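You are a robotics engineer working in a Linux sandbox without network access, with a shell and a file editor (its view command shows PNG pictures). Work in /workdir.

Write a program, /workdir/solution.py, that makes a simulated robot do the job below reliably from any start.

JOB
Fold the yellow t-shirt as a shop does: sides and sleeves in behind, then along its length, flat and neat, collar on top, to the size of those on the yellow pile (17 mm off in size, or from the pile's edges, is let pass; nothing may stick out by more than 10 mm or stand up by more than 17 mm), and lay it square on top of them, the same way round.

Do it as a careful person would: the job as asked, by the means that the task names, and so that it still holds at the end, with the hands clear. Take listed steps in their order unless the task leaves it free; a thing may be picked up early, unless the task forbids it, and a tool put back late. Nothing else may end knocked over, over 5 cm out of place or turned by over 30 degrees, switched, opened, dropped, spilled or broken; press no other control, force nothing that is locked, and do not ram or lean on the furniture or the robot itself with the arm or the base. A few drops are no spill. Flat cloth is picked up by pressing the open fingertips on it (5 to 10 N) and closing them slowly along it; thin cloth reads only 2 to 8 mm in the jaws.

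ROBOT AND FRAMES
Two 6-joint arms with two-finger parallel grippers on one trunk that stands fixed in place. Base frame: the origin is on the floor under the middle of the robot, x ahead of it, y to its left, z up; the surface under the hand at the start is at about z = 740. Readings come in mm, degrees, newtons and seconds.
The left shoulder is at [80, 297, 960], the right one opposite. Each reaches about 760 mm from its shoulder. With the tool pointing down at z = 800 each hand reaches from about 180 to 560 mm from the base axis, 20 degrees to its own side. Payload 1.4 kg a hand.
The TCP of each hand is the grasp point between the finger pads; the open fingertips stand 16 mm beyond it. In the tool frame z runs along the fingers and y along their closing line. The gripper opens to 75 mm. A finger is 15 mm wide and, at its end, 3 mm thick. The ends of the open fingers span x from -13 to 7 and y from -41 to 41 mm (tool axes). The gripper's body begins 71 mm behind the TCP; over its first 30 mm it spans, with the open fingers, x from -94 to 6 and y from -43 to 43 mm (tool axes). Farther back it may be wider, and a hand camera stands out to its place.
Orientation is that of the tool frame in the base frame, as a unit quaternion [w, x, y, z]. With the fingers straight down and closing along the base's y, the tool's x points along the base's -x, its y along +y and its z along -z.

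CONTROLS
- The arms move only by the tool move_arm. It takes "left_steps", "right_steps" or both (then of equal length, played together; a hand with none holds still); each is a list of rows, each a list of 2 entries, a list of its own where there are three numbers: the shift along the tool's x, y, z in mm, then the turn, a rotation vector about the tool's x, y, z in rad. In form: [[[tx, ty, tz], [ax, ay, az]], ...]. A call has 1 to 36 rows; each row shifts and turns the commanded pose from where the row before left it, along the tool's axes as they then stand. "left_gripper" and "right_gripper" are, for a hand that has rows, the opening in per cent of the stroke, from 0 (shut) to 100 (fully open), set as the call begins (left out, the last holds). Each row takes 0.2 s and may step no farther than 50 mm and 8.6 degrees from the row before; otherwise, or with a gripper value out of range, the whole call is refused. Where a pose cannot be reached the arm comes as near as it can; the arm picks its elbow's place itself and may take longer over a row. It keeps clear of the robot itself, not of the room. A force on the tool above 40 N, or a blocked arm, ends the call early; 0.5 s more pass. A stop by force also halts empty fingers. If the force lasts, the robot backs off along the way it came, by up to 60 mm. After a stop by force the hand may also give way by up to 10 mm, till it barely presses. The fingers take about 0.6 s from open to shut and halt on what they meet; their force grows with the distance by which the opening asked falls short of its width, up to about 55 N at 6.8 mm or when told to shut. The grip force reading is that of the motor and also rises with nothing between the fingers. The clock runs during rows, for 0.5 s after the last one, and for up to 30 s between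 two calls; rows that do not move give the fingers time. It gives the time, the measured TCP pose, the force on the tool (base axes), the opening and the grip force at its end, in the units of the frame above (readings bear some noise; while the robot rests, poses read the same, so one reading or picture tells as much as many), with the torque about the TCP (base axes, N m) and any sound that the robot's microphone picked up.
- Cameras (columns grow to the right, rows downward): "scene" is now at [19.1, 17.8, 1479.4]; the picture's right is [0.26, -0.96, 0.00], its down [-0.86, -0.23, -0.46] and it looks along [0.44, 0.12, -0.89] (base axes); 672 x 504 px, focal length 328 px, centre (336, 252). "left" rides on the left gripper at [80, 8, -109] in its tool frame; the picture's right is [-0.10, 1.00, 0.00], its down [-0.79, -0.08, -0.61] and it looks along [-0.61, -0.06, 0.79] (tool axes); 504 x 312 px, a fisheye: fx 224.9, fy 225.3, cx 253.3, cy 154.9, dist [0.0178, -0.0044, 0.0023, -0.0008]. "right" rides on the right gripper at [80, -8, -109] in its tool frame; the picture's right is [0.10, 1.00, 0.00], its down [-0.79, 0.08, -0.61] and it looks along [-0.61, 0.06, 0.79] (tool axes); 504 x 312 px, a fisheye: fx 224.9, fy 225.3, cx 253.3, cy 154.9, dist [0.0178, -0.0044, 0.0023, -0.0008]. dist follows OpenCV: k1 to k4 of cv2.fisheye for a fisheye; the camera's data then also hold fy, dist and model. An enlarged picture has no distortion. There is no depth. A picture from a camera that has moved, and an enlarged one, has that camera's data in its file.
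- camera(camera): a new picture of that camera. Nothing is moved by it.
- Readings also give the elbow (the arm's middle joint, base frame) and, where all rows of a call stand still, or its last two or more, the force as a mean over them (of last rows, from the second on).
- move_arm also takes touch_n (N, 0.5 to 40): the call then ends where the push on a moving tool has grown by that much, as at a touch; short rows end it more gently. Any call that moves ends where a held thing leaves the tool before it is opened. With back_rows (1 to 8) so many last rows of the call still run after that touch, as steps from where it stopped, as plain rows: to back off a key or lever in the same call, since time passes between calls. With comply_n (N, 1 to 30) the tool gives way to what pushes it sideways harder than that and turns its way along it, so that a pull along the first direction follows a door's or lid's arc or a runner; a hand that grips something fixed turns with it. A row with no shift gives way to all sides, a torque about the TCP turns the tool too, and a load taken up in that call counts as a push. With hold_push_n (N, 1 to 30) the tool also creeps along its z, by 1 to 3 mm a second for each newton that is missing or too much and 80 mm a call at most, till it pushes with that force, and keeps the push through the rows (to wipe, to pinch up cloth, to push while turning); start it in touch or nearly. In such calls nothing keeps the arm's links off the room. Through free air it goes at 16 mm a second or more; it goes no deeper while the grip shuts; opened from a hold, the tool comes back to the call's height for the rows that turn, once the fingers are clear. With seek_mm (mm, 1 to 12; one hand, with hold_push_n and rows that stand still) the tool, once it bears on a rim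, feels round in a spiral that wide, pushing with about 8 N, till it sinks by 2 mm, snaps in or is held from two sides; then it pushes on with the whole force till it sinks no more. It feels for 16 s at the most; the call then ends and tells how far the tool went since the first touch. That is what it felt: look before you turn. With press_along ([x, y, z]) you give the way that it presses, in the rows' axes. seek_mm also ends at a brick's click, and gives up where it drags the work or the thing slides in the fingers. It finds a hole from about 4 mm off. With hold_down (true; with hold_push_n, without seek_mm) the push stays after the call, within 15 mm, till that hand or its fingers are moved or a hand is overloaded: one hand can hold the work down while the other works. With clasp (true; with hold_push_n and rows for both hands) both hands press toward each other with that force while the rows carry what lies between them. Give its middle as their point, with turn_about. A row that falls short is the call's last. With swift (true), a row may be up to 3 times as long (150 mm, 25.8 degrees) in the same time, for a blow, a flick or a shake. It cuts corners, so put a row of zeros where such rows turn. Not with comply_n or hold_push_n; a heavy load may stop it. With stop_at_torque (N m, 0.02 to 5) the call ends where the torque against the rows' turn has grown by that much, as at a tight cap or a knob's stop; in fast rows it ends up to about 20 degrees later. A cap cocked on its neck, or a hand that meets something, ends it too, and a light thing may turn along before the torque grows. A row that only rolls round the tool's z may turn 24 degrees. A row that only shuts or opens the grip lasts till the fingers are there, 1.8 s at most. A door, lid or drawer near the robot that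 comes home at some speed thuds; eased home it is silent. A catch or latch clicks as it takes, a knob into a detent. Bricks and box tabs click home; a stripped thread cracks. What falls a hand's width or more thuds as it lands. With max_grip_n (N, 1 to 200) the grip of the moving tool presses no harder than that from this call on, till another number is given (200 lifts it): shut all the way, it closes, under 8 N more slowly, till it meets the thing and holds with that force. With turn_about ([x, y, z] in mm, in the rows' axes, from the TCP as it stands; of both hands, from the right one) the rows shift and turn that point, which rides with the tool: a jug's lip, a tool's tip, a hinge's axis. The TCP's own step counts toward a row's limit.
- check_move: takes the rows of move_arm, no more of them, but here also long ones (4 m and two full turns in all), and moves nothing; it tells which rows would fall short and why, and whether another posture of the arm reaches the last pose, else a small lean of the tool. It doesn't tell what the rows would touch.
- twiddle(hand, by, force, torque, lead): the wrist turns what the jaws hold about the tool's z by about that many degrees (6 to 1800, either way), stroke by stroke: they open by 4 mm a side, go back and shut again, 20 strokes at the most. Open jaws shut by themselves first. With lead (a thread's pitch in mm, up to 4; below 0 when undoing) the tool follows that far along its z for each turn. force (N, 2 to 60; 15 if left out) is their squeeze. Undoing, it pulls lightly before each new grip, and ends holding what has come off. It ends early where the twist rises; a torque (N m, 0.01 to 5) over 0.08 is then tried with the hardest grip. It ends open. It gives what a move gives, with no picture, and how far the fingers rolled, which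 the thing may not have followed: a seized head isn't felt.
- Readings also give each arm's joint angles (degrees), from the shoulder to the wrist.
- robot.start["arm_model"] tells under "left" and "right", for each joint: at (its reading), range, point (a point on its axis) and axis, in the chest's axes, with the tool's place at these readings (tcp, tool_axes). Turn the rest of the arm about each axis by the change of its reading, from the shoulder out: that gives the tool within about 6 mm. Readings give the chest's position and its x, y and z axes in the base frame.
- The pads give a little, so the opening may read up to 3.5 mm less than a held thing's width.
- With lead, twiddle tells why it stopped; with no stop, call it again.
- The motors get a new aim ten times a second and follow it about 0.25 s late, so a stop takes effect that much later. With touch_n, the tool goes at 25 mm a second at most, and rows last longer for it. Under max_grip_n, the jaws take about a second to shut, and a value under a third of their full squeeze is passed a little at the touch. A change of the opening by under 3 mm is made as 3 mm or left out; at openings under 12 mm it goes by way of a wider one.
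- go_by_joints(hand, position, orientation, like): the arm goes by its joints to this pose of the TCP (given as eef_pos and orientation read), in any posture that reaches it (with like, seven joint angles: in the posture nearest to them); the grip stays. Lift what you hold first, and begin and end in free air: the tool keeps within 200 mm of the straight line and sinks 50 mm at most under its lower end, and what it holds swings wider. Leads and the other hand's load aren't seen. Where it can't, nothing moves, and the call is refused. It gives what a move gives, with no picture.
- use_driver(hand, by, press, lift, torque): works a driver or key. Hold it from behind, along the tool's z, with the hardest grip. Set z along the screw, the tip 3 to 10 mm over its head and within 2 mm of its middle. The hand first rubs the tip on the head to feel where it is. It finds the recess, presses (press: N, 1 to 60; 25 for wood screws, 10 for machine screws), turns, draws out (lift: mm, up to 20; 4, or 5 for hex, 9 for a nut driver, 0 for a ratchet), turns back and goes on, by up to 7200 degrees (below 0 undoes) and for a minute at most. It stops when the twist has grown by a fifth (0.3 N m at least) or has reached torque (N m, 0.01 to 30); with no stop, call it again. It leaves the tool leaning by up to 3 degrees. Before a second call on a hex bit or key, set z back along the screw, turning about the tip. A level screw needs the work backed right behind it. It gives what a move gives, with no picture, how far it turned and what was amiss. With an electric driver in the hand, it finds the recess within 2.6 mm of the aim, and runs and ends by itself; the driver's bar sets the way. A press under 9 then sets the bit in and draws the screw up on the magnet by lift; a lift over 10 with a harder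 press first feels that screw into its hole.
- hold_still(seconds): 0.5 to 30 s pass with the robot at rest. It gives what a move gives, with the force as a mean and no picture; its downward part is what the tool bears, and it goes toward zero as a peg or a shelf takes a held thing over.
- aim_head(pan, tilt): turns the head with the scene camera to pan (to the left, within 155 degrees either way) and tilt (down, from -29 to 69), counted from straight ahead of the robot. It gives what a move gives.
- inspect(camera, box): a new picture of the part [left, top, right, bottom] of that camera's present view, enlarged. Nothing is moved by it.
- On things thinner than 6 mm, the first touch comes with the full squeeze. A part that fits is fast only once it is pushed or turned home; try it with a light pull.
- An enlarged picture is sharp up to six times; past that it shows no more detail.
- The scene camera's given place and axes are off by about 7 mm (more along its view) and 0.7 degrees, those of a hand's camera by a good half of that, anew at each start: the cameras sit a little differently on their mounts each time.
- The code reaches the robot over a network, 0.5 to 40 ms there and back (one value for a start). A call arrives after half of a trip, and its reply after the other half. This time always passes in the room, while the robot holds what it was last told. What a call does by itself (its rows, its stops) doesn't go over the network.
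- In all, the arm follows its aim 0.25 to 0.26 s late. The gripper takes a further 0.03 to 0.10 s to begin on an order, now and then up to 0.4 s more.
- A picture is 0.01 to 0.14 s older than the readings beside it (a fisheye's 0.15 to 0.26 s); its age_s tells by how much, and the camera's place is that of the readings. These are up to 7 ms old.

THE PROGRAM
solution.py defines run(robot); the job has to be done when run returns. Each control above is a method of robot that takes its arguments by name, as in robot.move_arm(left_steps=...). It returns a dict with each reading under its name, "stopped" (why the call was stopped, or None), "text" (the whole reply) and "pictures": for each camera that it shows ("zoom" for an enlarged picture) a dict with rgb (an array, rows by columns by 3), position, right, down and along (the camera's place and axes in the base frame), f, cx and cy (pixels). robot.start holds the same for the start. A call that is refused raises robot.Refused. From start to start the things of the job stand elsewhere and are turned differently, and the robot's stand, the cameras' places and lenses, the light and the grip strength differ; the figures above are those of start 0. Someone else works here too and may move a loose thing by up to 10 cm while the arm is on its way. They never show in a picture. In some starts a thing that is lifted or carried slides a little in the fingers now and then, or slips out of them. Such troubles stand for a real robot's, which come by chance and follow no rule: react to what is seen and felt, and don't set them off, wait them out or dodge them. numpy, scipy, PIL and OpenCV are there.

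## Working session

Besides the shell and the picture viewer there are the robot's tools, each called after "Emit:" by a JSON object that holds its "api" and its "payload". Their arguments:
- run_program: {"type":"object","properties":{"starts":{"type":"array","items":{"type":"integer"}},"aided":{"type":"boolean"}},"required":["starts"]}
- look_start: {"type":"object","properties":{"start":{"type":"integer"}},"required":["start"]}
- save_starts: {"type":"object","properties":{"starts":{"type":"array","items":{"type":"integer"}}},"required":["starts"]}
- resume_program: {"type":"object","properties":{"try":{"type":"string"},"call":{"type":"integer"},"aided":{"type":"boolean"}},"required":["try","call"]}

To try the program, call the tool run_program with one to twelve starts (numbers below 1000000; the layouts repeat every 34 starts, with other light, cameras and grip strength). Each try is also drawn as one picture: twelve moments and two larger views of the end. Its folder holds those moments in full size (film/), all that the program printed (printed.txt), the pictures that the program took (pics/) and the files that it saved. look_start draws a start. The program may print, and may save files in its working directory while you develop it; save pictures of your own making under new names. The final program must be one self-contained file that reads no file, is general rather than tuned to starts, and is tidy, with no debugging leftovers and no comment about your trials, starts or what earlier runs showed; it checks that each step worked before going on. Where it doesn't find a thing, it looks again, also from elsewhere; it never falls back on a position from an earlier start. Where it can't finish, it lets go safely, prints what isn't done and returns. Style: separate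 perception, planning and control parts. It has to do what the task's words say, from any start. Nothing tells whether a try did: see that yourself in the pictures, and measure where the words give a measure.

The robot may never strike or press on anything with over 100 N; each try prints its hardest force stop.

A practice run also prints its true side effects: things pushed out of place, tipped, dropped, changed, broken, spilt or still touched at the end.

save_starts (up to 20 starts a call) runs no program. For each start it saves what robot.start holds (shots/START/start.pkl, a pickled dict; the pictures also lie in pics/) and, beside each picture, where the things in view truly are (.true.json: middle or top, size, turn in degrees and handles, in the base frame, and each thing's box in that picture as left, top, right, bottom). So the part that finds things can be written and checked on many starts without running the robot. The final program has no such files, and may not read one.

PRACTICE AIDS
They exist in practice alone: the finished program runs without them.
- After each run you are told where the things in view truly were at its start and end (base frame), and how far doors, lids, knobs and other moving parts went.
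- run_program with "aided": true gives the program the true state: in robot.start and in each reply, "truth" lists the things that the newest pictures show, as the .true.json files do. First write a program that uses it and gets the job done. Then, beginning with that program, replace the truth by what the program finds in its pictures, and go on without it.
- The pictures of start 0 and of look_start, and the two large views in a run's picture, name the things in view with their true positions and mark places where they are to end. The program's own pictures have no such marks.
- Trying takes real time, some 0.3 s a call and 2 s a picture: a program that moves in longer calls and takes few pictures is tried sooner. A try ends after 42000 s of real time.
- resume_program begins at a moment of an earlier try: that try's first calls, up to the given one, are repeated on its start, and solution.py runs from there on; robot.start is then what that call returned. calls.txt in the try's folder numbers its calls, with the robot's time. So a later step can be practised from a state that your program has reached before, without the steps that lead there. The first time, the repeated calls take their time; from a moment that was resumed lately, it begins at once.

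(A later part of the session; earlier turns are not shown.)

```bash
cd /workdir/dev; cat head.py per.py
```

```text
import copy
from dataclasses import astuple, dataclass, replace

import cv2
import numpy as np
from scipy import ndimage
from scipy.optimize import least_squares
from scipy.spatial.transform import Rotation as Rot

# ---------------------------------------------------------------- perception

TABLE_Z = 740.0
CLOTH_Z = 742.0


class Camera:
    """A picture with its lens and its pose in the base frame."""

    def __init__(self, picture):
        self.rgb = picture["rgb"]
        self.position = np.array(picture["position"], float)
        axes = np.array([picture["right"], picture["down"], picture["along"]], float).T
        self.axes = Rot.from_matrix(axes).as_matrix()
        self.focal = np.array([picture["f"], picture.get("fy", picture["f"])], float)
        self.centre = np.array([picture["cx"], picture["cy"]], float) - 0.5
        self.dist = np.array(picture["dist"]) if picture.get("model") == "fisheye" else None

    def moved(self, change, pivot=None):
        """The camera shifted by change[:3] (mm) and turned by change[3:] (rad) about the pivot."""
        other = copy.copy(self)
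        turn = Rot.from_rotvec(change[3:]).as_matrix()
        pivot = self.position if pivot is None else pivot
        other.position = pivot + turn @ (self.position - pivot) + change[:3]
        other.axes = turn @ self.axes
        return other

    def _bend(self, angle):
        return 1 + sum(k * angle ** (2 * i + 2) for i, k in enumerate(self.dist))

    def project(self, points):
        local = (np.asarray(points, float) - self.position) @ self.axes
        if self.dist is None:
            return self.centre + self.focal * local[..., :2] / local[..., 2:]
        radius = np.linalg.norm(local[..., :2], axis=-1, keepdims=True) + 1e-9
        angle = np.arctan2(radius, local[..., 2:])
        return self.centre + self.focal * local[..., :2] / radius * angle * self._bend(angle)

    def local_rays(self, pixels):
        flat = (np.asarray(pixels, float) - self.centre) / self.focal
        if self.dist is None:
            rays = np.concatenate([flat, np.ones_like(flat[..., :1])], -1)
            return rays / np.linalg.norm(rays, axis=-1, keepdims=True)
        radius = np.linalg.norm(flat, axis=-1, keepdims=True) + 1e-9
        angle = radius
        for _ in range(5):
            angle = radius / self._bend(angle)
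        return np.concatenate([flat / radius * np.sin(angle), np.cos(angle)], -1)

    def hit(self, local_rays, z):
        """Where rays meet the level plane at height z."""
        rays = local_rays @ self.axes.T
        return self.position[:2] + rays[..., :2] * (z - self.position[2]) / np.minimum(rays[..., 2:], -0.02)


def yellowness(rgb):
    """Green against blue with the tone curve undone, so that sun and shade read alike."""
    level = cv2.GaussianBlur(rgb.astype(np.float32), (0, 0), 0.8)
    light = np.log((level + 6) / (268 - level))
    return light[..., 1] - light[..., 2]


class Grid:
    """A view from above: rows run against x, columns against y."""

    def __init__(self, x_range=(60, 960), y_range=(-760, 700), cell=1.5):
        self.x1, self.y1, self.cell = x_range[1], y_range[1], cell
        self.xy = np.stack(np.meshgrid(np.arange(x_range[1], x_range[0], -cell),
                                       np.arange(y_range[1], y_range[0], -cell), indexing="ij"), -1)

    def index(self, xy):
        """(column, row) of base-frame points."""
        xy = np.asarray(xy, float)
        return np.stack([self.y1 - xy[..., 1], self.x1 - xy[..., 0]], -1) / self.cell

    def point(self, index):
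        index = np.asarray(index, float) * self.cell
        return np.stack([self.x1 - index[..., 1], self.y1 - index[..., 0]], -1)

    def render(self, camera, image, z):
        pixels = camera.project(np.dstack([self.xy, np.full(self.xy.shape[:2], z)])).astype(np.float32)
        return cv2.remap(image, pixels[..., 0], pixels[..., 1], cv2.INTER_LINEAR)

    def fill(self, polygon):
        mask = np.zeros(self.xy.shape[:2], np.uint8)
        cv2.fillPoly(mask, [np.round(self.index(polygon) * 16).astype(np.int32)], 1, shift=4)
        return mask

    def sample(self, image, xy):
        at = self.index(xy)
        return ndimage.map_coordinates(image, [at[..., 1], at[..., 0]], order=1, mode="nearest")

    def distance(self, mask):
        """Signed distance (mm) to the edge of the mask, below zero inside."""
        mask = mask.astype(np.uint8)
        outside = cv2.distanceTransform(1 - mask, cv2.DIST_L2, cv2.DIST_MASK_PRECISE)
        inside = cv2.distanceTransform(mask, cv2.DIST_L2, cv2.DIST_MASK_PRECISE)
        return cv2.GaussianBlur((outside - inside + mask - 0.5) * self.cell, (0, 0), 1.0)


def direction(degrees):
    return np.array([np.cos(np.radians(degrees)), np.sin(np.radians(degrees))])


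class Frame:
    """A place on the table: u runs from hem to collar, v to the left of that."""

    def __init__(self, origin, angle):
        self.origin, self.angle = np.array(origin, float), float(angle)
        self.u, self.v = direction(angle), direction(angle + 90)

    def at(self, u, v):
        return self.origin + np.multiply.outer(u, self.u) + np.multiply.outer(v, self.v)

    def local(self, xy):
        return (np.asarray(xy) - self.origin) @ np.array([self.u, self.v]).T


# Half the outline of the flat shirt, (u, v) in mm from the middle of the hem.
HALF_OUTLINE = np.array([(0, 164.5), (259, 165), (261, 169), (251, 195), (252, 204), (330, 256), (339, 255),
                         (363, 216), (388, 170), (406, 127), (430, 65), (442, 53), (433, 42), (428, 22), (427, 0)])
OUTLINE = np.vstack([HALF_OUTLINE, HALF_OUTLINE[-2::-1] * (1, -1)])


def cloth_level(yellow, where):
    """The yellowness half way between the table's and the cloth's."""
    values = yellow[where]
    level = 0.8
    for _ in range(3):
        if (values > level).sum() < 50 or (values < level).sum() < 50:
            break
        level = (np.median(values[values > level]) + np.median(values[values < level])) / 2
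    return float(np.clip(level, 0.55, 1.15))


def edge_rays(camera):
    """Rays (camera axes) to the places where cloth meets table, leaving out the dark robot."""
    yellow = yellowness(camera.rgb)
    bright = cv2.GaussianBlur(camera.rgb.max(2).astype(np.float32), (0, 0), 0.8)
    level = cloth_level(yellow, bright > 70)
    cloth = yellow > level
    if not (cloth & (bright > 70)).any():
        return np.zeros((0, 3))
    dark = bright < 0.5 * np.percentile(bright[cloth & (bright > 70)], 25)
    usable = ~ndimage.binary_dilation(dark, iterations=4)
    pixels = []
    for axis, (a, b) in enumerate(((np.s_[:, :-1], np.s_[:, 1:]), (np.s_[:-1], np.s_[1:]))):
        rows, columns = np.nonzero((cloth[a] != cloth[b]) & usable[a])
        found = np.c_[columns, rows].astype(float)
        first, second = yellow[a][rows, columns], yellow[b][rows, columns]
        found[:, axis] += (level - first) / (second - first)
        pixels.append(found)
    return camera.local_rays(np.vstack(pixels))


def register(camera, grid, field, prior, pivot=None, z=CLOTH_Z):
    """Move the camera till the cloth edges that it sees lie on those of the distance field.

    Returns the move, its covariance, and the share and number of edge points that then agree.
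    """
    rays = edge_rays(camera)
    rays = rays[(rays @ camera.axes.T)[:, 2] < -0.15]
    rays = rays[np.abs(grid.sample(field, camera.hit(rays, z))) < 80]
    rays = rays[::max(1, len(rays) // 500)]
    change = np.zeros(6)
    if len(rays) < 30:
        return change, prior, 0.0, 0
    steps = np.diag([0.3] * 3 + [0.001] * 3)
    belief = np.linalg.inv(prior)
    for width in (40, 30, 20, 14, 10, 7, 5, 4, 3, 2.5, 2, 2, 2):
        gap = grid.sample(field, camera.moved(change, pivot).hit(rays, z))
        slope = np.array([(grid.sample(field, camera.moved(change + s, pivot).hit(rays, z)) - gap) / s.sum()
                          for s in steps]).T
        noise = np.maximum(np.linalg.norm(slope[:, 3:], axis=1) / camera.focal[0], 1.0)
        weight = 1 / (1 + (gap / noise / width) ** 2) ** 2 / noise ** 2 / (4 * width ** 2)
        normal = slope.T @ (weight[:, None] * slope) + belief
        change -= np.linalg.solve(normal, slope.T @ (weight * gap) + belief @ change)
    agree = np.abs(gap) < 2.5 * noise
    return change, np.linalg.inv(normal), float(agree.mean()), int(agree.sum())


def fingertip_pixel(camera, expected):
    """The point of the dark finger near the expected pixel, or None where it doesn't stand out."""
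    column, row = np.round(expected).astype(int)
    left, top = column - 24, row - 24
    window = cv2.GaussianBlur(camera.rgb.max(2).astype(np.float32), (0, 0), 0.7)[top:top + 60, left:left + 49]
    finger, ground = np.percentile(window[-15:], 10), np.percentile(window[:8], 10)
    if ground < 1.7 * finger + 10:
        return None
    labels, count = ndimage.label(window < (finger + ground) / 2)
    if not labels[-1].any():
        return None
    rows, columns = np.nonzero(labels == np.bincount(labels[-1])[1:].argmax() + 1)
    point = rows <= rows.min() + 2
    if rows.min() < 3 or point.sum() > 24:
        return None
    return np.array([columns[point].mean() + left, rows.min() + top])


class View:
    """What the scene camera shows of the table, seen from above."""

    def __init__(self, cameras, z=CLOTH_Z):
        self.grid, self.cameras = Grid(), cameras
        self.cloth = self.mask(z)

    def image(self, make, z):
        """One top view from all pictures; later, closer ones lie over earlier ones."""
        merged = None
        for camera in self.cameras:
            layer = self.grid.render(camera, make(camera.rgb), z)
            seen = self.grid.render(camera, np.ones(camera.rgb.shape[:2], np.float32), z) > 0.999
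            if merged is None:
                merged = layer
            merged[seen] = layer[seen]
        return merged

    def mask(self, z):
        """Yellow cloth, as if all of it lay at height z."""
        yellow = self.image(yellowness, z)
        colour = cv2.GaussianBlur(self.image(lambda rgb: rgb.astype(np.float32), z), (0, 0), 2)
        lit = colour.max(2) > 45
        mask = (yellow > cloth_level(yellow, lit)) & lit & (colour[..., 1] > 0.56 * colour[..., 0])
        return ndimage.binary_fill_holes(ndimage.binary_opening(mask, iterations=2))

    def blob(self, near, z=None):
        """The patch of cloth that covers most of the given polygon, or None."""
        labels, _ = ndimage.label(self.cloth if z is None else self.mask(z))
        counts = np.bincount(labels[self.grid.fill(near) > 0], minlength=2)[1:]
        return labels == counts.argmax() + 1 if counts.max() > 500 else None

    def contour(self, mask):
        contours, _ = cv2.findContours(mask.astype(np.uint8), cv2.RETR_EXTERNAL, cv2.CHAIN_APPROX_NONE)
        return self.grid.point(max(contours, key=len)[:, 0])


def find_flat_shirt(view):
    """The frame of the spread-out shirt and the share of its outline that is seen, by template search."""
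    grid, step = view.grid, 4
    coarse = cv2.resize(view.cloth.astype(np.float32), None, fx=1 / step, fy=1 / step, interpolation=cv2.INTER_AREA)
    size = 60
    coarse = cv2.copyMakeBorder(coarse, size, size, size, size, cv2.BORDER_CONSTANT) - 0.5
    best = (-np.inf,)
    for angle in range(-180, 180, 4):
        shape = Frame((0, 0), angle).at(OUTLINE[:, 0] - 220, OUTLINE[:, 1])
        body = np.zeros((2 * size + 1, 2 * size + 1), np.uint8)
        cv2.fillPoly(body, [np.round(size - shape[:, ::-1] / (grid.cell * step)).astype(np.int32)], 1)
        rim = cv2.dilate(body, np.ones((7, 7), np.uint8)) - body
        _, score, _, place = cv2.minMaxLoc(cv2.matchTemplate(coarse, body - rim.astype(np.float32), cv2.TM_CCORR))
        best = max(best, (score, angle, place))
    _, angle, place = best
    middle = grid.point((np.array(place) + 0.5) * step)
    return fit_outline(view, Frame(middle - 220 * direction(angle), angle), OUTLINE)


def fit_outline(view, frame, outline, mask=None):
    """Shift and turn the frame till the outline lies on the cloth's edge; also gives the share that does."""
    field = view.grid.distance(view.cloth if mask is None else mask)
    points = np.vstack([np.linspace(a, b, max(1, int(np.linalg.norm(b - a) / 5)), endpoint=False)
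                        for a, b in zip(outline, np.roll(outline, -1, 0))])

    def gaps(x):
        return view.grid.sample(field, Frame(x[:2], x[2]).at(*points.T))

    x = np.r_[frame.origin, frame.angle]
    for width in (12, 4):
        x = least_squares(gaps, x, loss="cauchy", f_scale=width, x_scale=[1, 1, 0.2], diff_step=None).x
    return Frame(x[:2], x[2]), float((np.abs(gaps(x)) < 8).mean())
```

```bash
cd /workdir/dev; cat kin.py ctl.py dbg.py
```

```text
# ---------------------------------------------------------------- kinematics

HANDS = ("left", "right")
UP = np.array([0.0, 0.0, 1.0])
TIP = np.array([-2.0, 0.0, 16.0])          # middle of the fingers' ends, tool axes
TIP_HALF_WIDTH = 8.0
PLATE = np.array([[-120.0, -415.0, 820.0], [163.0, 415.0, 882.0]])      # the slab that carries the arms
JOINT_LIMITS = np.radians([[-130, 130], [-60, 105], [34, 152], [-80, 80], [12, 168], [-110, 110]])
# Balls (x, y, z, radius; tool axes) round the camera, the gripper's body and the wrist.
HAND_BALLS = np.array([[80, 0, -109, 27], [40, 0, -115, 12], [-88, 37, -80, 10], [-88, -37, -80, 10],
                       [0, 37, -80, 10], [0, -37, -80, 10], [-44, 0, -140, 45], [-44, 0, -205, 52]], float)


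def turn_matrix(axis, angle):
    return cv2.Rodrigues(np.asarray(axis, float) * angle)[0]


def quaternion_matrix(q):
    return Rot.from_quat([q[1], q[2], q[3], q[0]]).as_matrix()


def cross(a, b):
    return a[..., [1, 2, 0]] * b[..., [2, 0, 1]] - a[..., [2, 0, 1]] * b[..., [1, 2, 0]]


@dataclass
class Goal:
    """Where the fingertips are to be, and how the hand should stand (degrees).

    The jaws close across the heading. Lean points the fingers along the heading, tilt points them to its left.
    Slack 0 holds tilt and heading fast, slack 1 lets them yield to the reach; the lean always yields.
    """
    tip: np.ndarray
    heading: float
    lean: float = 0.0
    tilt: float = 0.0
    slack: float = 0.0
    floor: float = TABLE_Z

    def toward(self, other, share):
        return Goal(*(a + (b - a) * share for a, b in zip(astuple(self), astuple(other))))

    def but(self, shift=(0, 0, 0), **changes):
        return replace(self, tip=self.tip + np.asarray(shift, float), **changes)


class Chain:
    """One arm's joints and links."""

    JOINTS = [0, 1, 3, 4, 5, 6]

    def __init__(self, start, hand):
        model = start["arm_model"][hand]
        chest_axes, chest = np.array(start["chest axes"]), np.array(start["chest position"])
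        self.zero = np.radians(np.array(model["at"])[self.JOINTS])
        self.points = np.array(model["point"])[self.JOINTS] @ chest_axes + chest
        axes = np.array(model["axis"])[self.JOINTS] @ chest_axes
        self.axes = axes / np.linalg.norm(axes, axis=1, keepdims=True)
        self.tcp = np.array(start[hand + "_eef_pos"], float)
        self.tool = quaternion_matrix(start[hand + "_orientation"])
        self.shift = np.zeros(3)
        self.side = 1 if hand == "left" else -1

    def forward(self, q, shift=0.0):
        """TCP, tool axes, and a point on and the axis of each joint."""
        turn, place, points, axes = np.eye(3), np.zeros(3) + shift, [], []
        for axis, point, angle in zip(self.axes, self.points, q - self.zero):
            points.append(turn @ point + place)
            axes.append(turn @ axis)
            turn = turn @ turn_matrix(axis, angle)
            place = points[-1] - turn @ point
        return turn @ self.tcp + place, turn @ self.tool, np.array(points), np.array(axes)

    def tip(self, q):
        tcp, tool, _, _ = self.forward(q, self.shift)
        return tcp + tool @ TIP - UP * TIP_HALF_WIDTH * abs(tool[2, 0])

    def goal(self, q, near_heading):
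        """The goal that this posture fulfils."""
        tool = self.forward(q)[1]
        heading = np.degrees(np.arctan2(-tool[0, 1], tool[1, 1]))
        heading = near_heading + (heading - near_heading + 180) % 360 - 180
        return Goal(self.tip(q), heading, np.degrees(np.arctan2(-tool[2, 0], -tool[2, 2])),
                    np.degrees(np.arcsin(tool[2, 1])))

    def balls(self, q):
        """Centres and radii of balls that hold the whole arm."""
        tcp, tool, points, _ = self.forward(q, self.shift)
        links = [np.linspace(points[1], points[2], 6), np.linspace(points[2], points[3], 6)[1:]]
        fingers = tcp + np.array([[0, 0, 0], [-15, 0, -40], [-44, 0, -85]]) @ tool.T
        return (np.vstack(links + [tcp + HAND_BALLS[:, :3] @ tool.T, fingers]),
                np.r_[[45] * 5, 55, 60, 55, 45, 45, 45, HAND_BALLS[:, 3], 18, 32, 45])

    def _errors(self, q, goal):
        """Weighted misses of the goal, of the joint limits and of the clearances, and their slopes."""
        tcp, tool, points, axes = self.forward(q, self.shift)
        ahead, left = np.r_[direction(goal.heading), 0], np.r_[direction(goal.heading + 90), 0]
        end = tcp + tool @ TIP
        misses = [(end - UP * TIP_HALF_WIDTH * abs(tool[2, 0]) - goal.tip) / 0.3]
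        slopes = [cross(axes, end - points).T / 0.3]
        tilt, lean = np.radians(goal.tilt), np.radians(goal.lean)
        upright = UP * np.cos(tilt) - left * np.sin(tilt)
        beside = ahead * np.cos(lean) + upright * np.sin(lean)
        for axis, normal, give in ((tool[:, 1], upright, 0.7 + 14 * goal.slack), (tool[:, 1], ahead, 3 + 12 * goal.slack),
                                   (tool[:, 2], beside, 15)):
            misses.append([axis @ normal / np.radians(give)])
            slopes.append([cross(axes, axis) @ normal / np.radians(give)])
        beyond = q - np.clip(q, *JOINT_LIMITS.T)
        misses.append(beyond / 0.005)
        slopes.append(np.diag(beyond != 0) / 0.005)
        centres = tcp + HAND_BALLS[:, :3] @ tool.T
        off_plate = centres - np.clip(centres, *PLATE)
        off_plate[~off_plate.any(1)] = (1e-3, 0, 0)
        span = np.linalg.norm(off_plate, axis=1)
        for centre, radius, offset, gap in zip(centres, HAND_BALLS[:, 3], off_plate, span):
            for room, way in ((centre[2] - goal.floor - radius - 10, UP), (gap - radius - 14, offset / gap)):
                if room < 0:
                    misses.append([room])
                    slopes.append([cross(axes, centre - points) @ way])
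        return np.concatenate(misses), np.vstack(slopes)

    def guess(self, goal):
        """A rough posture for the goal."""
        base = self.points[0]
        bearing = np.degrees(np.arctan2(goal.tip[1] - base[1], goal.tip[0] - base[0]))
        roll = (goal.heading - bearing + 180) % 360 - 180
        return np.radians([bearing * np.sign(self.axes[0, 2]), 35, 95, 40, 90, np.clip(roll, -105, 105) * self.side])

    def solve(self, goal, q=None):
        """The posture that best meets the goal, and how badly it does so (under about 10 is good)."""
        q = self.guess(goal) if q is None else q
        misses, slopes = self._errors(q, goal)
        damping = 30.0
        for _ in range(60):
            step = -np.linalg.solve(slopes.T @ slopes + damping * np.eye(6), slopes.T @ misses)
            step *= min(1.0, 0.15 / (np.abs(step).max() + 1e-12))
            q = q + step
            misses, slopes = self._errors(q, goal)
            if np.abs(step).max() < 3e-4:
                break
            damping *= 1.12
        return q, float(misses @ misses)

# ---------------------------------------------------------------- control

FRICTION = np.radians([0.33, 1.0, 1.15, 1.85, 1.2, 1.5])     # how far each joint trails its command
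FINGER_POINT = np.array([5.5, 2.5, 16.0])                     # the finger's point as the hand camera sees it, jaws shut
ROW_MM, ROW_RAD = 48.0, np.radians(8.3)
STROKE = 75.0


class Arm:
    """One arm: what it was told, what it reads, and what the pictures say about its true place."""

    def __init__(self, start, hand):
        self.hand, self.chain = hand, Chain(start, hand)
        # joint offsets (6), base shift (2), camera shift (3) and turn (3) on its mount
        self.errors = np.zeros(14)
        self.doubt = np.diag(np.r_[np.radians([0.9, 1.5, 1.5, 2.2, 1.6, 2.3]), 6, 6, 4, 4, 5, [0.006] * 3] ** 2)
        self.seen_at = None
        self.read(start)
        self.command, self.lead, self.goal = self.pose, np.zeros(6), None

    def read(self, reply):
        self.joints = np.radians(np.array(reply[self.hand + "_joint angles"])[Chain.JOINTS])
        self.pose = np.array(reply[self.hand + "_eef_pos"]), quaternion_matrix(reply[self.hand + "_orientation"])
        self.force = np.array(reply[self.hand + "_contact_force"])
        self.opening = reply[self.hand + "_opening"]

    @property
    def q(self):
        """The joints as they truly stand."""
        return self.joints + self.errors[:6]

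    @property
    def tip(self):
        return self.chain.tip(self.q)

    def friction(self, q):
        """The friction grows at the shoulder with the reach."""
        reach = np.linalg.norm((self.chain.tip(q) - self.chain.points[0])[:2])
        return FRICTION * np.r_[1, 1 + 0.0027 * max(reach - 200, 0), 1 + 0.0004 * max(reach - 200, 0), 1, 1, 1]

    def commands(self, postures):
        """Poses to command so that the joints, for all their friction, pass through these true postures."""
        now, lead, poses, leads = self.q, self.lead, [], []
        for q in postures:
            way, band = q - now, self.friction(q)
            moves = np.abs(way) > np.radians(0.13)
            keeps = (lead * way > 0) & (np.abs(lead) > 0.6 * band) & (np.abs(lead) < 1.6 * band) & (len(postures) <= 4)
            lead = np.where(moves & ~keeps, np.sign(way) * band, lead)
            now = np.where(moves, q, now)
            leads.append((now - self.errors[:6] + lead, lead))
            poses.append(self.chain.forward(leads[-1][0])[:2])
        return poses, leads

    def _camera_at(self, camera, errors):
        """The hand camera's true pose if the arm had these errors."""
        read_tcp, read_tool, _, _ = self.chain.forward(self.joints)
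        tcp, tool, _, _ = self.chain.forward(self.joints + errors[:6], np.r_[errors[6:8], 0])
        true = copy.copy(camera)
        true.position = tcp + tool @ (read_tool.T @ (camera.position - read_tcp) + errors[8:11])
        true.axes = tool @ Rot.from_rotvec(errors[11:]).as_matrix() @ read_tool.T @ camera.axes
        return true

    def true_camera(self, camera):
        return self._camera_at(camera, self.errors)

    def _slopes(self, measure):
        steps = np.diag(np.sqrt(np.diag(self.doubt)) * 0.01)
        here = measure(self.errors)
        return here, np.array([(measure(self.errors + s) - here) / s.sum() for s in steps]).T

    def _accept(self, errors, doubt):
        self.errors, self.doubt = errors, (doubt + doubt.T) / 2
        self.chain.shift = np.r_[errors[6:8], 0]

    def learn_fingers(self, camera):
        """Where the camera sits on its mount, from where it sees the empty fingers' points."""
        for side in (-1, 1):
            point = (FINGER_POINT + (0, self.opening / 2, 0)) * (1, side, 1)

            def pixel(errors):
                tcp, tool, _, _ = self.chain.forward(self.joints + errors[:6], np.r_[errors[6:8], 0])
                return self._camera_at(camera, errors).project(tcp + tool @ point)

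            expected, slopes = self._slopes(pixel)
            seen = fingertip_pixel(camera, expected)
            spread = slopes @ self.doubt @ slopes.T + 1.5 ** 2 * np.eye(2)
            if seen is not None and (seen - expected) @ np.linalg.solve(spread, seen - expected) < 14:
                gain = self.doubt @ slopes.T @ np.linalg.inv(spread)
                self._accept(self.errors + gain @ (seen - expected), self.doubt - gain @ slopes @ self.doubt)

    def learn_place(self, camera, grid, field, z=CLOTH_Z):
        """Where the arm truly is, from cloth edges that the scene camera has mapped. False if they don't match."""
        if self.seen_at is not None:
            moved = min(np.abs(self.joints - self.seen_at).max() / 0.4, 1.0)
            self.doubt[:6, :6] += np.eye(6) * np.radians(0.08 + 0.25 * moved) ** 2
        self.seen_at = self.joints
        pivot, true = self.tip, self.true_camera(camera)

        def move(errors):
            other = self._camera_at(camera, errors)
            turn = other.axes @ true.axes.T
            return np.r_[other.position - pivot - turn @ (true.position - pivot), Rot.from_matrix(turn).as_rotvec()]

        _, slopes = self._slopes(move)
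        prior = slopes @ self.doubt @ slopes.T
        change, posterior, share, count = register(true, grid, field, prior, pivot, z)
        surprise = change @ np.linalg.solve(prior, change)
        note(f"  {self.hand} sees: change {change[:3].round(1)} {np.degrees(change[3:]).round(1)} share {share:.2f} n {count} surprise {surprise:.0f}")
        if share < 0.45 or count < 80 or surprise > 70:
            return False
        gain = self.doubt @ slopes.T @ np.linalg.inv(prior)
        self._accept(self.errors + gain @ change, self.doubt - gain @ (prior - posterior) @ gain.T)
        return True


class Motion:
    """Moves both arms together along planned postures."""

    def __init__(self, robot):
        self.robot = robot
        self.arms = {hand: Arm(robot.start, hand) for hand in HANDS}
        self.stopped = None

    def _read(self, reply):
        for arm in self.arms.values():
            arm.read(reply)
        self.reply = reply

    def follow(self, postures, opening=None, rest=0):
        """Play lists of true postures, one a row; opening is in mm. Gives the reason if it was stopped."""
        count = max(len(way) for way in postures.values()) + rest
        plans = {hand: self.arms[hand].commands(list(way) + [way[-1]] * (count - len(way))) for hand, way in postures.items()}
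        rows, last = [], {hand: self.arms[hand].command for hand in plans}
        for i in range(count):
            steps = {hand: (poses[i][0] - last[hand][0], Rot.from_matrix(last[hand][1].T @ poses[i][1]).as_rotvec())
                     for hand, (poses, _) in plans.items()}
            parts = int(max(max(np.linalg.norm(s) / ROW_MM, np.linalg.norm(t) / ROW_RAD) for s, t in steps.values())) + 1
            for _ in range(parts):
                row = {}
                for hand, (shift, turn) in steps.items():
                    place, tool = last[hand]
                    last[hand] = place + shift / parts, tool @ Rot.from_rotvec(turn / parts).as_matrix()
                    row[hand] = [(tool.T @ shift / parts).tolist(), (turn / parts).tolist()], last[hand], plans[hand][1][i]
                rows.append(row)
        self.stopped = None
        for first in range(0, len(rows), 36):
            chunk, call = rows[first:first + 36], {}
            for hand in plans:
                call[hand + "_steps"] = [row[hand][0] for row in chunk]
                if opening is not None:
                    call[hand + "_gripper"] = 100 * (opening[hand] if isinstance(opening, dict) else opening) / STROKE
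            reply = self.robot.move_arm(**call)
            self._read(reply)
            self.stopped = reply["stopped"]
            for hand in plans:
                arm = self.arms[hand]
                _, arm.command, (told, lead) = chunk[-1][hand]
                arm.lead = told - arm.joints
                short = [key for key in reply if key.startswith(hand + " hand out of reach")]
                if self.stopped:
                    arm.command, arm.lead = arm.pose, np.zeros(6)
                elif short:
                    note(f"  SHORT {hand} {reply[short[0]]}")
                    arm.command, arm.lead = arm.chain.forward(arm.joints + lead)[:2], lead
            if self.stopped:
                note(f"  STOP {self.stopped}")
                break
        return self.stopped

    def glide(self, routes, step=25.0, opening=None, rest=0):
        """Move the fingertips through lists of goals (of equal length), in straight lines of `step` mm a row."""
        postures = {hand: [] for hand in routes}
        for leg in zip(*routes.values()):
            ends = dict(zip(routes, leg))
            starts = {hand: self.arms[hand].goal for hand in routes}
            length = max(max(np.linalg.norm(ends[h].tip - starts[h].tip) / step,
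                             np.abs(np.subtract(astuple(ends[h])[1:4], astuple(starts[h])[1:4])).max() / 6) for h in routes)
            count = max(1, int(np.ceil(length - 0.05)))
            for hand in routes:
                arm = self.arms[hand]
                for i in range(1, count + 1):
                    q, miss = arm.chain.solve(starts[hand].toward(ends[hand], i / count), (postures[hand] or [arm.q])[-1])
                    postures[hand].append(q)
                if miss > 15: note(f"  hard goal {hand} {miss:.0f} {np.degrees(q).round()}")
                arm.goal = ends[hand]
        return self.follow(postures, opening, rest)

    def swing(self, targets, opening=None, clear=830.0, rest=0):
        """Go by the joints to goals or postures, with the empty fingertips kept high on the way."""
        ends = {hand: self.arms[hand].chain.solve(t)[0] if isinstance(t, Goal) else t for hand, t in targets.items()}
        count = 2
        for hand, end in ends.items():
            arm = self.arms[hand]
            poses = [arm.chain.forward(q)[:2] for q in np.linspace(arm.q, end, 9)]
            count = max(count, *(8 * max(np.linalg.norm(b[0] - a[0]) / 40, Rot.from_matrix(a[1].T @ b[1]).magnitude() / 0.125)
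                                 for a, b in zip(poses, poses[1:])))
        count, postures = int(np.ceil(count)), {}
        for hand, end in ends.items():
            arm, way = self.arms[hand], []
            heights = arm.tip[2], arm.chain.tip(end)[2]
            for i, q in enumerate(np.linspace(arm.q, end, count + 1)[1:-1], 1):
                goal = arm.chain.goal(q, 0.0)
                height = min(clear, heights[0] + 25 * i, heights[1] + 25 * (count - i))
                way.append(arm.chain.solve(goal.but(UP * max(height - goal.tip[2], 0), slack=0.3), q)[0])
            postures[hand] = way + [end]
            arm.goal = targets[hand] if isinstance(targets[hand], Goal) else arm.chain.goal(end, 0.0)
        return self.follow(postures, opening, rest)

    def grip(self, hands, opening):
        """Set the jaws and leave the arms as they are."""
        call = {}
        for hand in hands:
            call[hand + "_steps"], call[hand + "_gripper"] = [[[0, 0, 0], [0, 0, 0]]], 100 * opening / STROKE
        reply = self.robot.move_arm(**call)
        self._read(reply)
        self.stopped = reply["stopped"]
        if self.stopped:
            note(f"  STOP {self.stopped}")
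            for hand in hands:
                self.arms[hand].command, self.arms[hand].lead = self.arms[hand].pose, np.zeros(6)
        return self.stopped

import os, time, pickle
_T0 = time.time()
START = int(os.getcwd().split("start")[-1].split("_")[0]) if "start" in os.path.basename(os.getcwd()) else 0
def note(text):
    with open("log.txt", "a") as f: f.write(text + "\n")
def state(m, tag, hands=("left", "right")):
    s = f"[{tag}] t={m.reply['t']:.1f} real={time.time()-_T0:.0f}"
    for h in hands:
        a = m.arms[h]; g = a.chain.goal(a.q, a.goal.heading)
        s += f"\n    {h[0]} tip={a.tip.round(1)} e={(a.tip-a.goal.tip).round(1)} h/l/t={g.heading:.0f}/{g.lean:.0f}/{g.tilt:.0f} F={a.force} o={a.opening}"
    note(s)
def keep(name, view, frames=()):
    im = view.image(lambda rgb: rgb.copy(), 745)
    for poly in frames: cv2.polylines(im, [np.round(view.grid.index(poly)).astype(np.int32)], True, (0, 0, 255))
    cv2.imwrite(f"top_{name}.png", im[..., ::-1])
```

```bash
cd /workdir/dev; cat viz.py t2.py p3.py; cat ../shots/0/pics/*scene*.true.json | head -c 3000; ls ../shots/0/pics
```

```text
import numpy as np, cv2, json, glob, os, sys
from PIL import Image
def load(p):
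    d=json.load(open(p.replace('.png','.json'))); d={k:(np.array(v) if isinstance(v,list) else v) for k,v in d.items()}
    d['rgb']=np.array(Image.open(p).convert('RGB')); return d
def project(c,P):
    d=np.asarray(P,float)-c['position']; x,y,z=d@c['right'],d@c['down'],d@c['along']
    if c.get('model')=='fisheye':
        r=np.hypot(x,y)+1e-9; th=np.arctan2(r,z); k=c['dist']; td=th*(1+k[0]*th**2+k[1]*th**4+k[2]*th**6+k[3]*th**8)
        return np.stack([c['cx']+c['f']*td*x/r,c['cy']+c['fy']*td*y/r],-1)
    return np.stack([c['cx']+c['f']*x/z,c['cy']+c['f']*y/z],-1)
def top(c,x0=100,x1=900,y0=-700,y1=600,z=742,s=1.0,grid=True):
    X,Y=np.meshgrid(np.arange(x1,x0,-s),np.arange(y1,y0,-s),indexing='ij')
    uv=project(c,np.stack([X,Y,np.full_like(X,z)],-1)).astype(np.float32)
    im=cv2.remap(c['rgb'],uv[...,0]-.5,uv[...,1]-.5,cv2.INTER_LINEAR)
    if grid:
        for x in range(-200,1300,100):
            for y in range(-1000,1000,100):
                cv2.drawMarker(im,(int((y1-y)/s),int((x1-x)/s)),(0,0,255),cv2.MARKER_CROSS,7)
            cv2.putText(im,str(x),(0,int((x1-x)/s)),0,.4,(0,0,255))
        for y in range(-1000,1000,100): cv2.putText(im,str(y),(int((y1-y)/s),10),0,.4,(0,0,255))
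    return im
def sheet(ims,out,cols=3,w=None):
    ims=[np.array(Image.open(i).convert('RGB')) if isinstance(i,str) else i for i in ims]
    if w: ims=[cv2.resize(i,(w,int(i.shape[0]*w/i.shape[1])),interpolation=cv2.INTER_AREA) for i in ims]
    W=max(i.shape[1] for i in ims);H=max(i.shape[0] for i in ims);rows=(len(ims)+cols-1)//cols
    S=np.zeros((rows*H,cols*W,3),np.uint8)
    for k,i in enumerate(ims): S[k//cols*H:k//cols*H+i.shape[0],k%cols*W:k%cols*W+i.shape[1]]=i
    Image.fromarray(S).save(out)
def last(): return sorted(glob.glob('/workdir/runs/*'),key=lambda p:int(os.path.basename(p).split('_')[0]))[-1]
if __name__=='__main__':
    # viz.py run pattern cols width [from to]
    run=last() if sys.argv[1]=='last' else glob.glob('/workdir/runs/'+sys.argv[1]+'*')[0]
    fs=sorted(glob.glob(run+'/'+sys.argv[2])); fs=[f for f in fs if '/000_' not in f]
    if len(sys.argv)>5: fs=eval('fs['+sys.argv[5]+']')
    ims=[]
    for f in fs:
        i=np.array(Image.open(f).convert('RGB')); cv2.putText(i,os.path.basename(f)[:-4],(4,18),0,.6,(255,255,0),2); ims.append(i)
    sheet(ims,'/tmp/a.png',int(sys.argv[3]),int(sys.argv[4])); print(len(fs))
def ray(c,u,v):
    x=(u-c['cx'])/c['f']; y=(v-c['cy'])/c.get('fy',c['f'])
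    if c.get('model')=='fisheye':
        td=np.hypot(x,y); th=td; k=c['dist']
        for _ in range(8): th=td/(1+k[0]*th**2+k[1]*th**4+k[2]*th**6+k[3]*th**8)
        d=np.array([x/td*np.sin(th),y/td*np.sin(th),np.cos(th)])
    else: d=np.array([x,y,1.])
    d=d[0]*c['right']+d[1]*c['down']+d[2]*c['along']; return d/np.linalg.norm(d)
def tri(obs):
    A=np.zeros((3,3));b=np.zeros(3)
    for c,u,v in obs:
        d=ray(c,u,v);M=np.eye(3)-np.outer(d,d);A+=M;b+=M@c['position']
    return np.linalg.solve(A,b)
def onplane(c,u,v,z):
    d=ray(c,u,v); return c['position']+d*(z-c['position'][2])/d[2]
exec(open('head.py').read()+open('per.py').read())
from viz import load,sheet
import json,pickle
np.set_printoptions(precision=1,suppress=True,linewidth=170)
def trueframe(t):
    t=[x for x in t if 'own_corners' in x][0]; c=np.array(t['own_corners'])[:,:2]; v=(c[0]-c[1])+(c[3]-c[2]); 
    return Frame(c[:2].mean(0),np.degrees(np.arctan2(v[1],v[0]))-90)
if __name__=='__main__':
    G=Grid(); C=[];res=[]
    for s in range(34):
        F=trueframe(json.load(open(f'../shots/{s}/pics/000_scene.true.json'))['things'])
        fld=G.distance(G.fill(F.at(*OUTLINE.T)))
        c=Camera(load(f'../shots/{s}/pics/000_scene.png'))
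        m,pts=register(c,G,fld,[8,8,15,.012,.012,.012])
        C.append(np.r_[(m.position-c.position)@c.axes,np.degrees(Rot.from_matrix(c.axes.T@m.axes).as_rotvec()),len(pts),c.hit(m.local_rays(m.project(np.r_[F.at(220,0),742])),742)-F.at(220,0)])
        res.append(np.c_[F.local(pts),G.sample(fld,pts)])
    C=np.array(C);print(C.mean(0),C.std(0),C[:,6].min());print(C[0])
    res=np.vstack(res); res[:,1]=abs(res[:,1])
    H=np.vstack([[0,0],HALF_OUTLINE])
    for a,b in zip(H[:-1],H[1:]):
        k=np.linalg.norm(res[:,:2]-(a+b)/2,axis=1)<max(5,np.linalg.norm(a-b)/2.3); print(a,b,k.sum(),np.median(res[k,2]).round(1),end=' | ')
def run(robot):
    A=Arms(robot); o,u,v=frame(robot); ang=np.degrees(np.arctan2(u[1],u[0]))
    robot.aim_head(pan=0,tilt=60)
    box=[170,150,510,405]
    wide=o[1]>0
    op=40 if wide else 26
    S=lambda a,b:o+a*u+b*v
    spots={'left':(S(400,94),tool(ang,35)),'right':(S(16,94),tool(ang,-20))}
    A.go(right=(V(300,-100,900),tool(0,-20)),left=(V(450,250,920),tool(0,30)),grip=op/.75)
    A.go(**{h:(tcp_for([*xy,800],R),R) for h,(xy,R) in spots.items()},tag='above')
    base=pinch(A,spots,op)
    U=V(*u,0);W=V(*v,0);Z=V(0,0,1)
    top={'left':base['left']-135*W+175*Z-14*U,'right':base['right']-75*W+100*Z}
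    A.go(left=(top['left'],tool(ang-15,48)),right=(top['right'],None),step=25,tag='top')
    A.shot('scene',box);A.shot('left');A.shot('right')
    A.go(**{h:(base[h]+12*Z+12*W,spots[h][1]) for h in HANDS},step=20,tag='laid')
    A.shot('scene',box);A.shot('left');A.shot('right')
    A.still(n=1,grip=35,tag='open')
    A.by(50*Z+25*W,step=25,tag='off')
    A.go(left=(V(350,400,950),tool(20,10)),right=(V(300,-300,950),tool(0,0)),step=45,tag='park')
    A.shot('scene',box)
    robot.hold_still(seconds=1);A.log('rest')
{"time_s": 0.0, "things": [{"name": "yellow t-shirt", "centre": [487.0, 161.0, 742.0], "corners": [[243.0, 13.0, 742.0], [581.0, -100.0, 743.0], [621.0, 403.0, 743.0], [270.0, 345.0, 742.0]], "top_z": 748.0, "own_corners": [[270.0, 345.0, 742.0], [243.0, 13.0, 742.0], [581.0, -100.0, 743.0], [621.0, 403.0, 743.0]], "lies_open": 1.0, "neck": [689.0, 145.0, 742.0], "box": [238, 157, 413, 319]}, {"name": "folded yellow t-shirt", "centre": [367.0, -370.0, 771.0], "size": [189.0, 229.0, 21.0], "yaw": -70.0, "tilt": 0, "foot_top_z": [761.0, 782.0], "box": [495, 261, 601, 359]}, {"name": "folded yellow t-shirt", "centre": [375.0, -361.0, 750.0], "size": [189.0, 229.0, 21.0], "yaw": -72.0, "tilt": 0, "foot_top_z": [738.0, 762.0], "box": [489, 264, 540, 357]}]}000_left.json
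000_left.png
000_left.true.json
000_right.json
000_right.png
000_right.true.json
000_scene.json
000_scene.png
000_scene.true.json
```

View /workdir/start0/pics/000_scene.png

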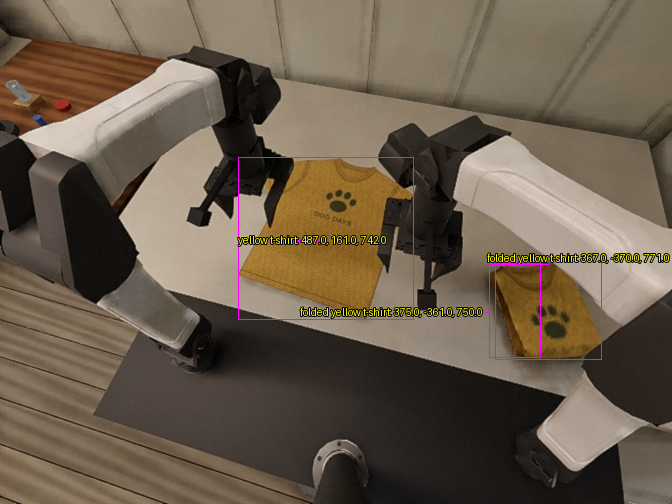

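```bash
cd /workdir; ls runs/006_start26 runs/006_start26/pics runs/006_start26/film; cat runs/006_start26/printed.txt | head -60; cd dev; python3 viz.py 006_start26 'pics/*.png' 4 420
```

```text
runs/006_start26:
calls.txt
film
film.png
pics
printed.txt
solution.py

runs/006_start26/film:
00_0s.png
01_0s.png
02_5s.png
03_5s.png
04_5s.png
05_12s.png
06_12s.png
07_17s.png
08_17s.png
09_17s.png
10_22s.png
11_22s.png

runs/006_start26/pics:
000_left.json
000_left.png
000_right.json
000_right.png
000_scene.json
000_scene.png
007_left.json
007_left.png
008_right.json
008_right.png
010_left.json
010_left.png
011_right.json
011_right.png
014_zoom.json
014_zoom.png
015_left.json
015_left.png
016_right.json
016_right.png
018_zoom.json
018_zoom.png
019_left.json
019_left.png
020_right.json
020_right.png
025_zoom.json
025_zoom.png
[above] t=5.4 real=8 stop=None
    l p=[574.2 140.7 819.7] e=[-7.6  3.   4.3] a=[-0.1  1.3 -1.1] F=[-3.9, 1.9, 0.2] o=40.0 g=0.0
    r p=[218.9 138.7 823.1] e=[6.8 3.1 4.6] a=[ 1.9 -2.3  1.1] F=[-2.9, -3.8, 0.3] o=40.0 g=0.1
[hover] t=6.8 real=11 stop=None
    l p=[584.9 137.9 787. ] e=[ 3.1  0.2 16.6] a=[-0.5 -0.3 -0.7] F=[1.3, 0.2, 0.4] o=40.0 g=0.1
    r p=[214.9 136.6 788.5] e=[ 2.8  1.  15. ] a=[ 0.5 -1.6  0.6] F=[0.2, 0.8, 1.3] o=40.0 g=0.1
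[press] t=8.1 real=25 stop=None
    l p=[589.4 135.6 761. ] e=[10.7 -2.  28.2] a=[-0.8 -1.8 -0.7] F=[-1.8, 0.3, 6.2] o=40.0 g=0.1
    r p=[214.5 138.5 766.4] e=[ 5.2  3.9 29. ] a=[ 1.1 -0.8  0.2] F=[3.5, 0.8, 8.5] o=40.0 g=0.1
[close] t=9.1 real=60 stop=None
    l p=[591.1 134.1 761.3] e=[12.4 -3.5 28.5] a=[-1.1 -2.3 -0.7] F=[-2.6, 0.8, 5.7] o=2.9 g=60.0
    r p=[211.6 136.3 765.9] e=[ 2.3  1.7 28.5] a=[ 1.1  0.6 -0.2] F=[3.7, 1.7, 8.4] o=2.2 g=59.9
[top] t=11.9 real=124 stop=None
    l p=[563.5   5.5 887.9] e=[ -2.    3.  -26.9] a=[-0.   2.8  0.5] F=[-0.5, 0.6, -3.1] o=2.9 g=60.3
    r p=[207.9  65.4 835.9] e=[-1.9  5.8 -8.5] a=[ 0.1  0.7 -0.9] F=[2.0, 3.4, -0.1] o=2.2 g=60.0
[laid] t=14.9 real=194 stop=None
    l p=[582.1 145.9 767.5] e=[ 3.4 -3.7 15.7] a=[ 0.5 -1.1 -0.9] F=[-0.8, 0.1, 2.3] o=2.9 g=59.6
    r p=[214.4 148.8 770.4] e=[ 5.1  2.2 14. ] a=[ 1.4 -0.5  0.1] F=[-1.2, -5.7, 2.2] o=2.2 g=60.4
[open] t=16.0 real=220 stop=None
    l p=[582.4 146.4 767.4] e=[ 3.7 -3.2 15.6] a=[ 0.5 -1.3 -0.8] F=[0.1, -1.1, 0.6] o=25.9 g=0.0
    r p=[213.7 150.  770.5] e=[ 4.4  3.4 14.1] a=[ 1.4 -0.7  0.2] F=[-2.2, -5.5, 1.3] o=26.2 g=0.2
[off] t=17.1 real=246 stop=None
    l p=[584.2 173.5 789.6] e=[  5.7  -1.1 -12.2] a=[ 0.3 -0.7  0.9] F=[2.3, -0.5, -0.7] o=25.9 g=0.0
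    r p=[212.6 164.5 796.2] e=[  3.5  -7.1 -10.2] a=[ 2.1 -1.1  0.2] F=[-0.1, -1.6, 0.1] o=26.2 g=0.1
[park] t=20.1 real=273 stop=None
    l p=[354.7 400.7 938.8] e=[  4.7   0.7 -11.2] a=[0.8 0.7 1. ] F=[0.0, -0.1, -2.7] o=25.9 g=0.1
    r p=[ 295.8 -307.3  921.6] e=[ -4.2  -7.3 -28.4] a=[ 1.1  0.7 -2.7] F=[-0.2, 0.6, -0.8] o=26.2 g=0.1
[rest] t=20.1 real=277 stop=None
    l p=[354.7 400.7 938.8] e=[  4.7   0.7 -11.2] a=[0.8 0.7 1. ] F=[0.0, -0.1, -2.7] o=25.9 g=0.1
    r p=[ 295.8 -307.3  921.6] e=[ -4.2  -7.3 -28.4] a=[ 1.1  0.7 -2.7] F=[-0.2, 0.6, -0.8] o=26.2 g=0.1
11
```

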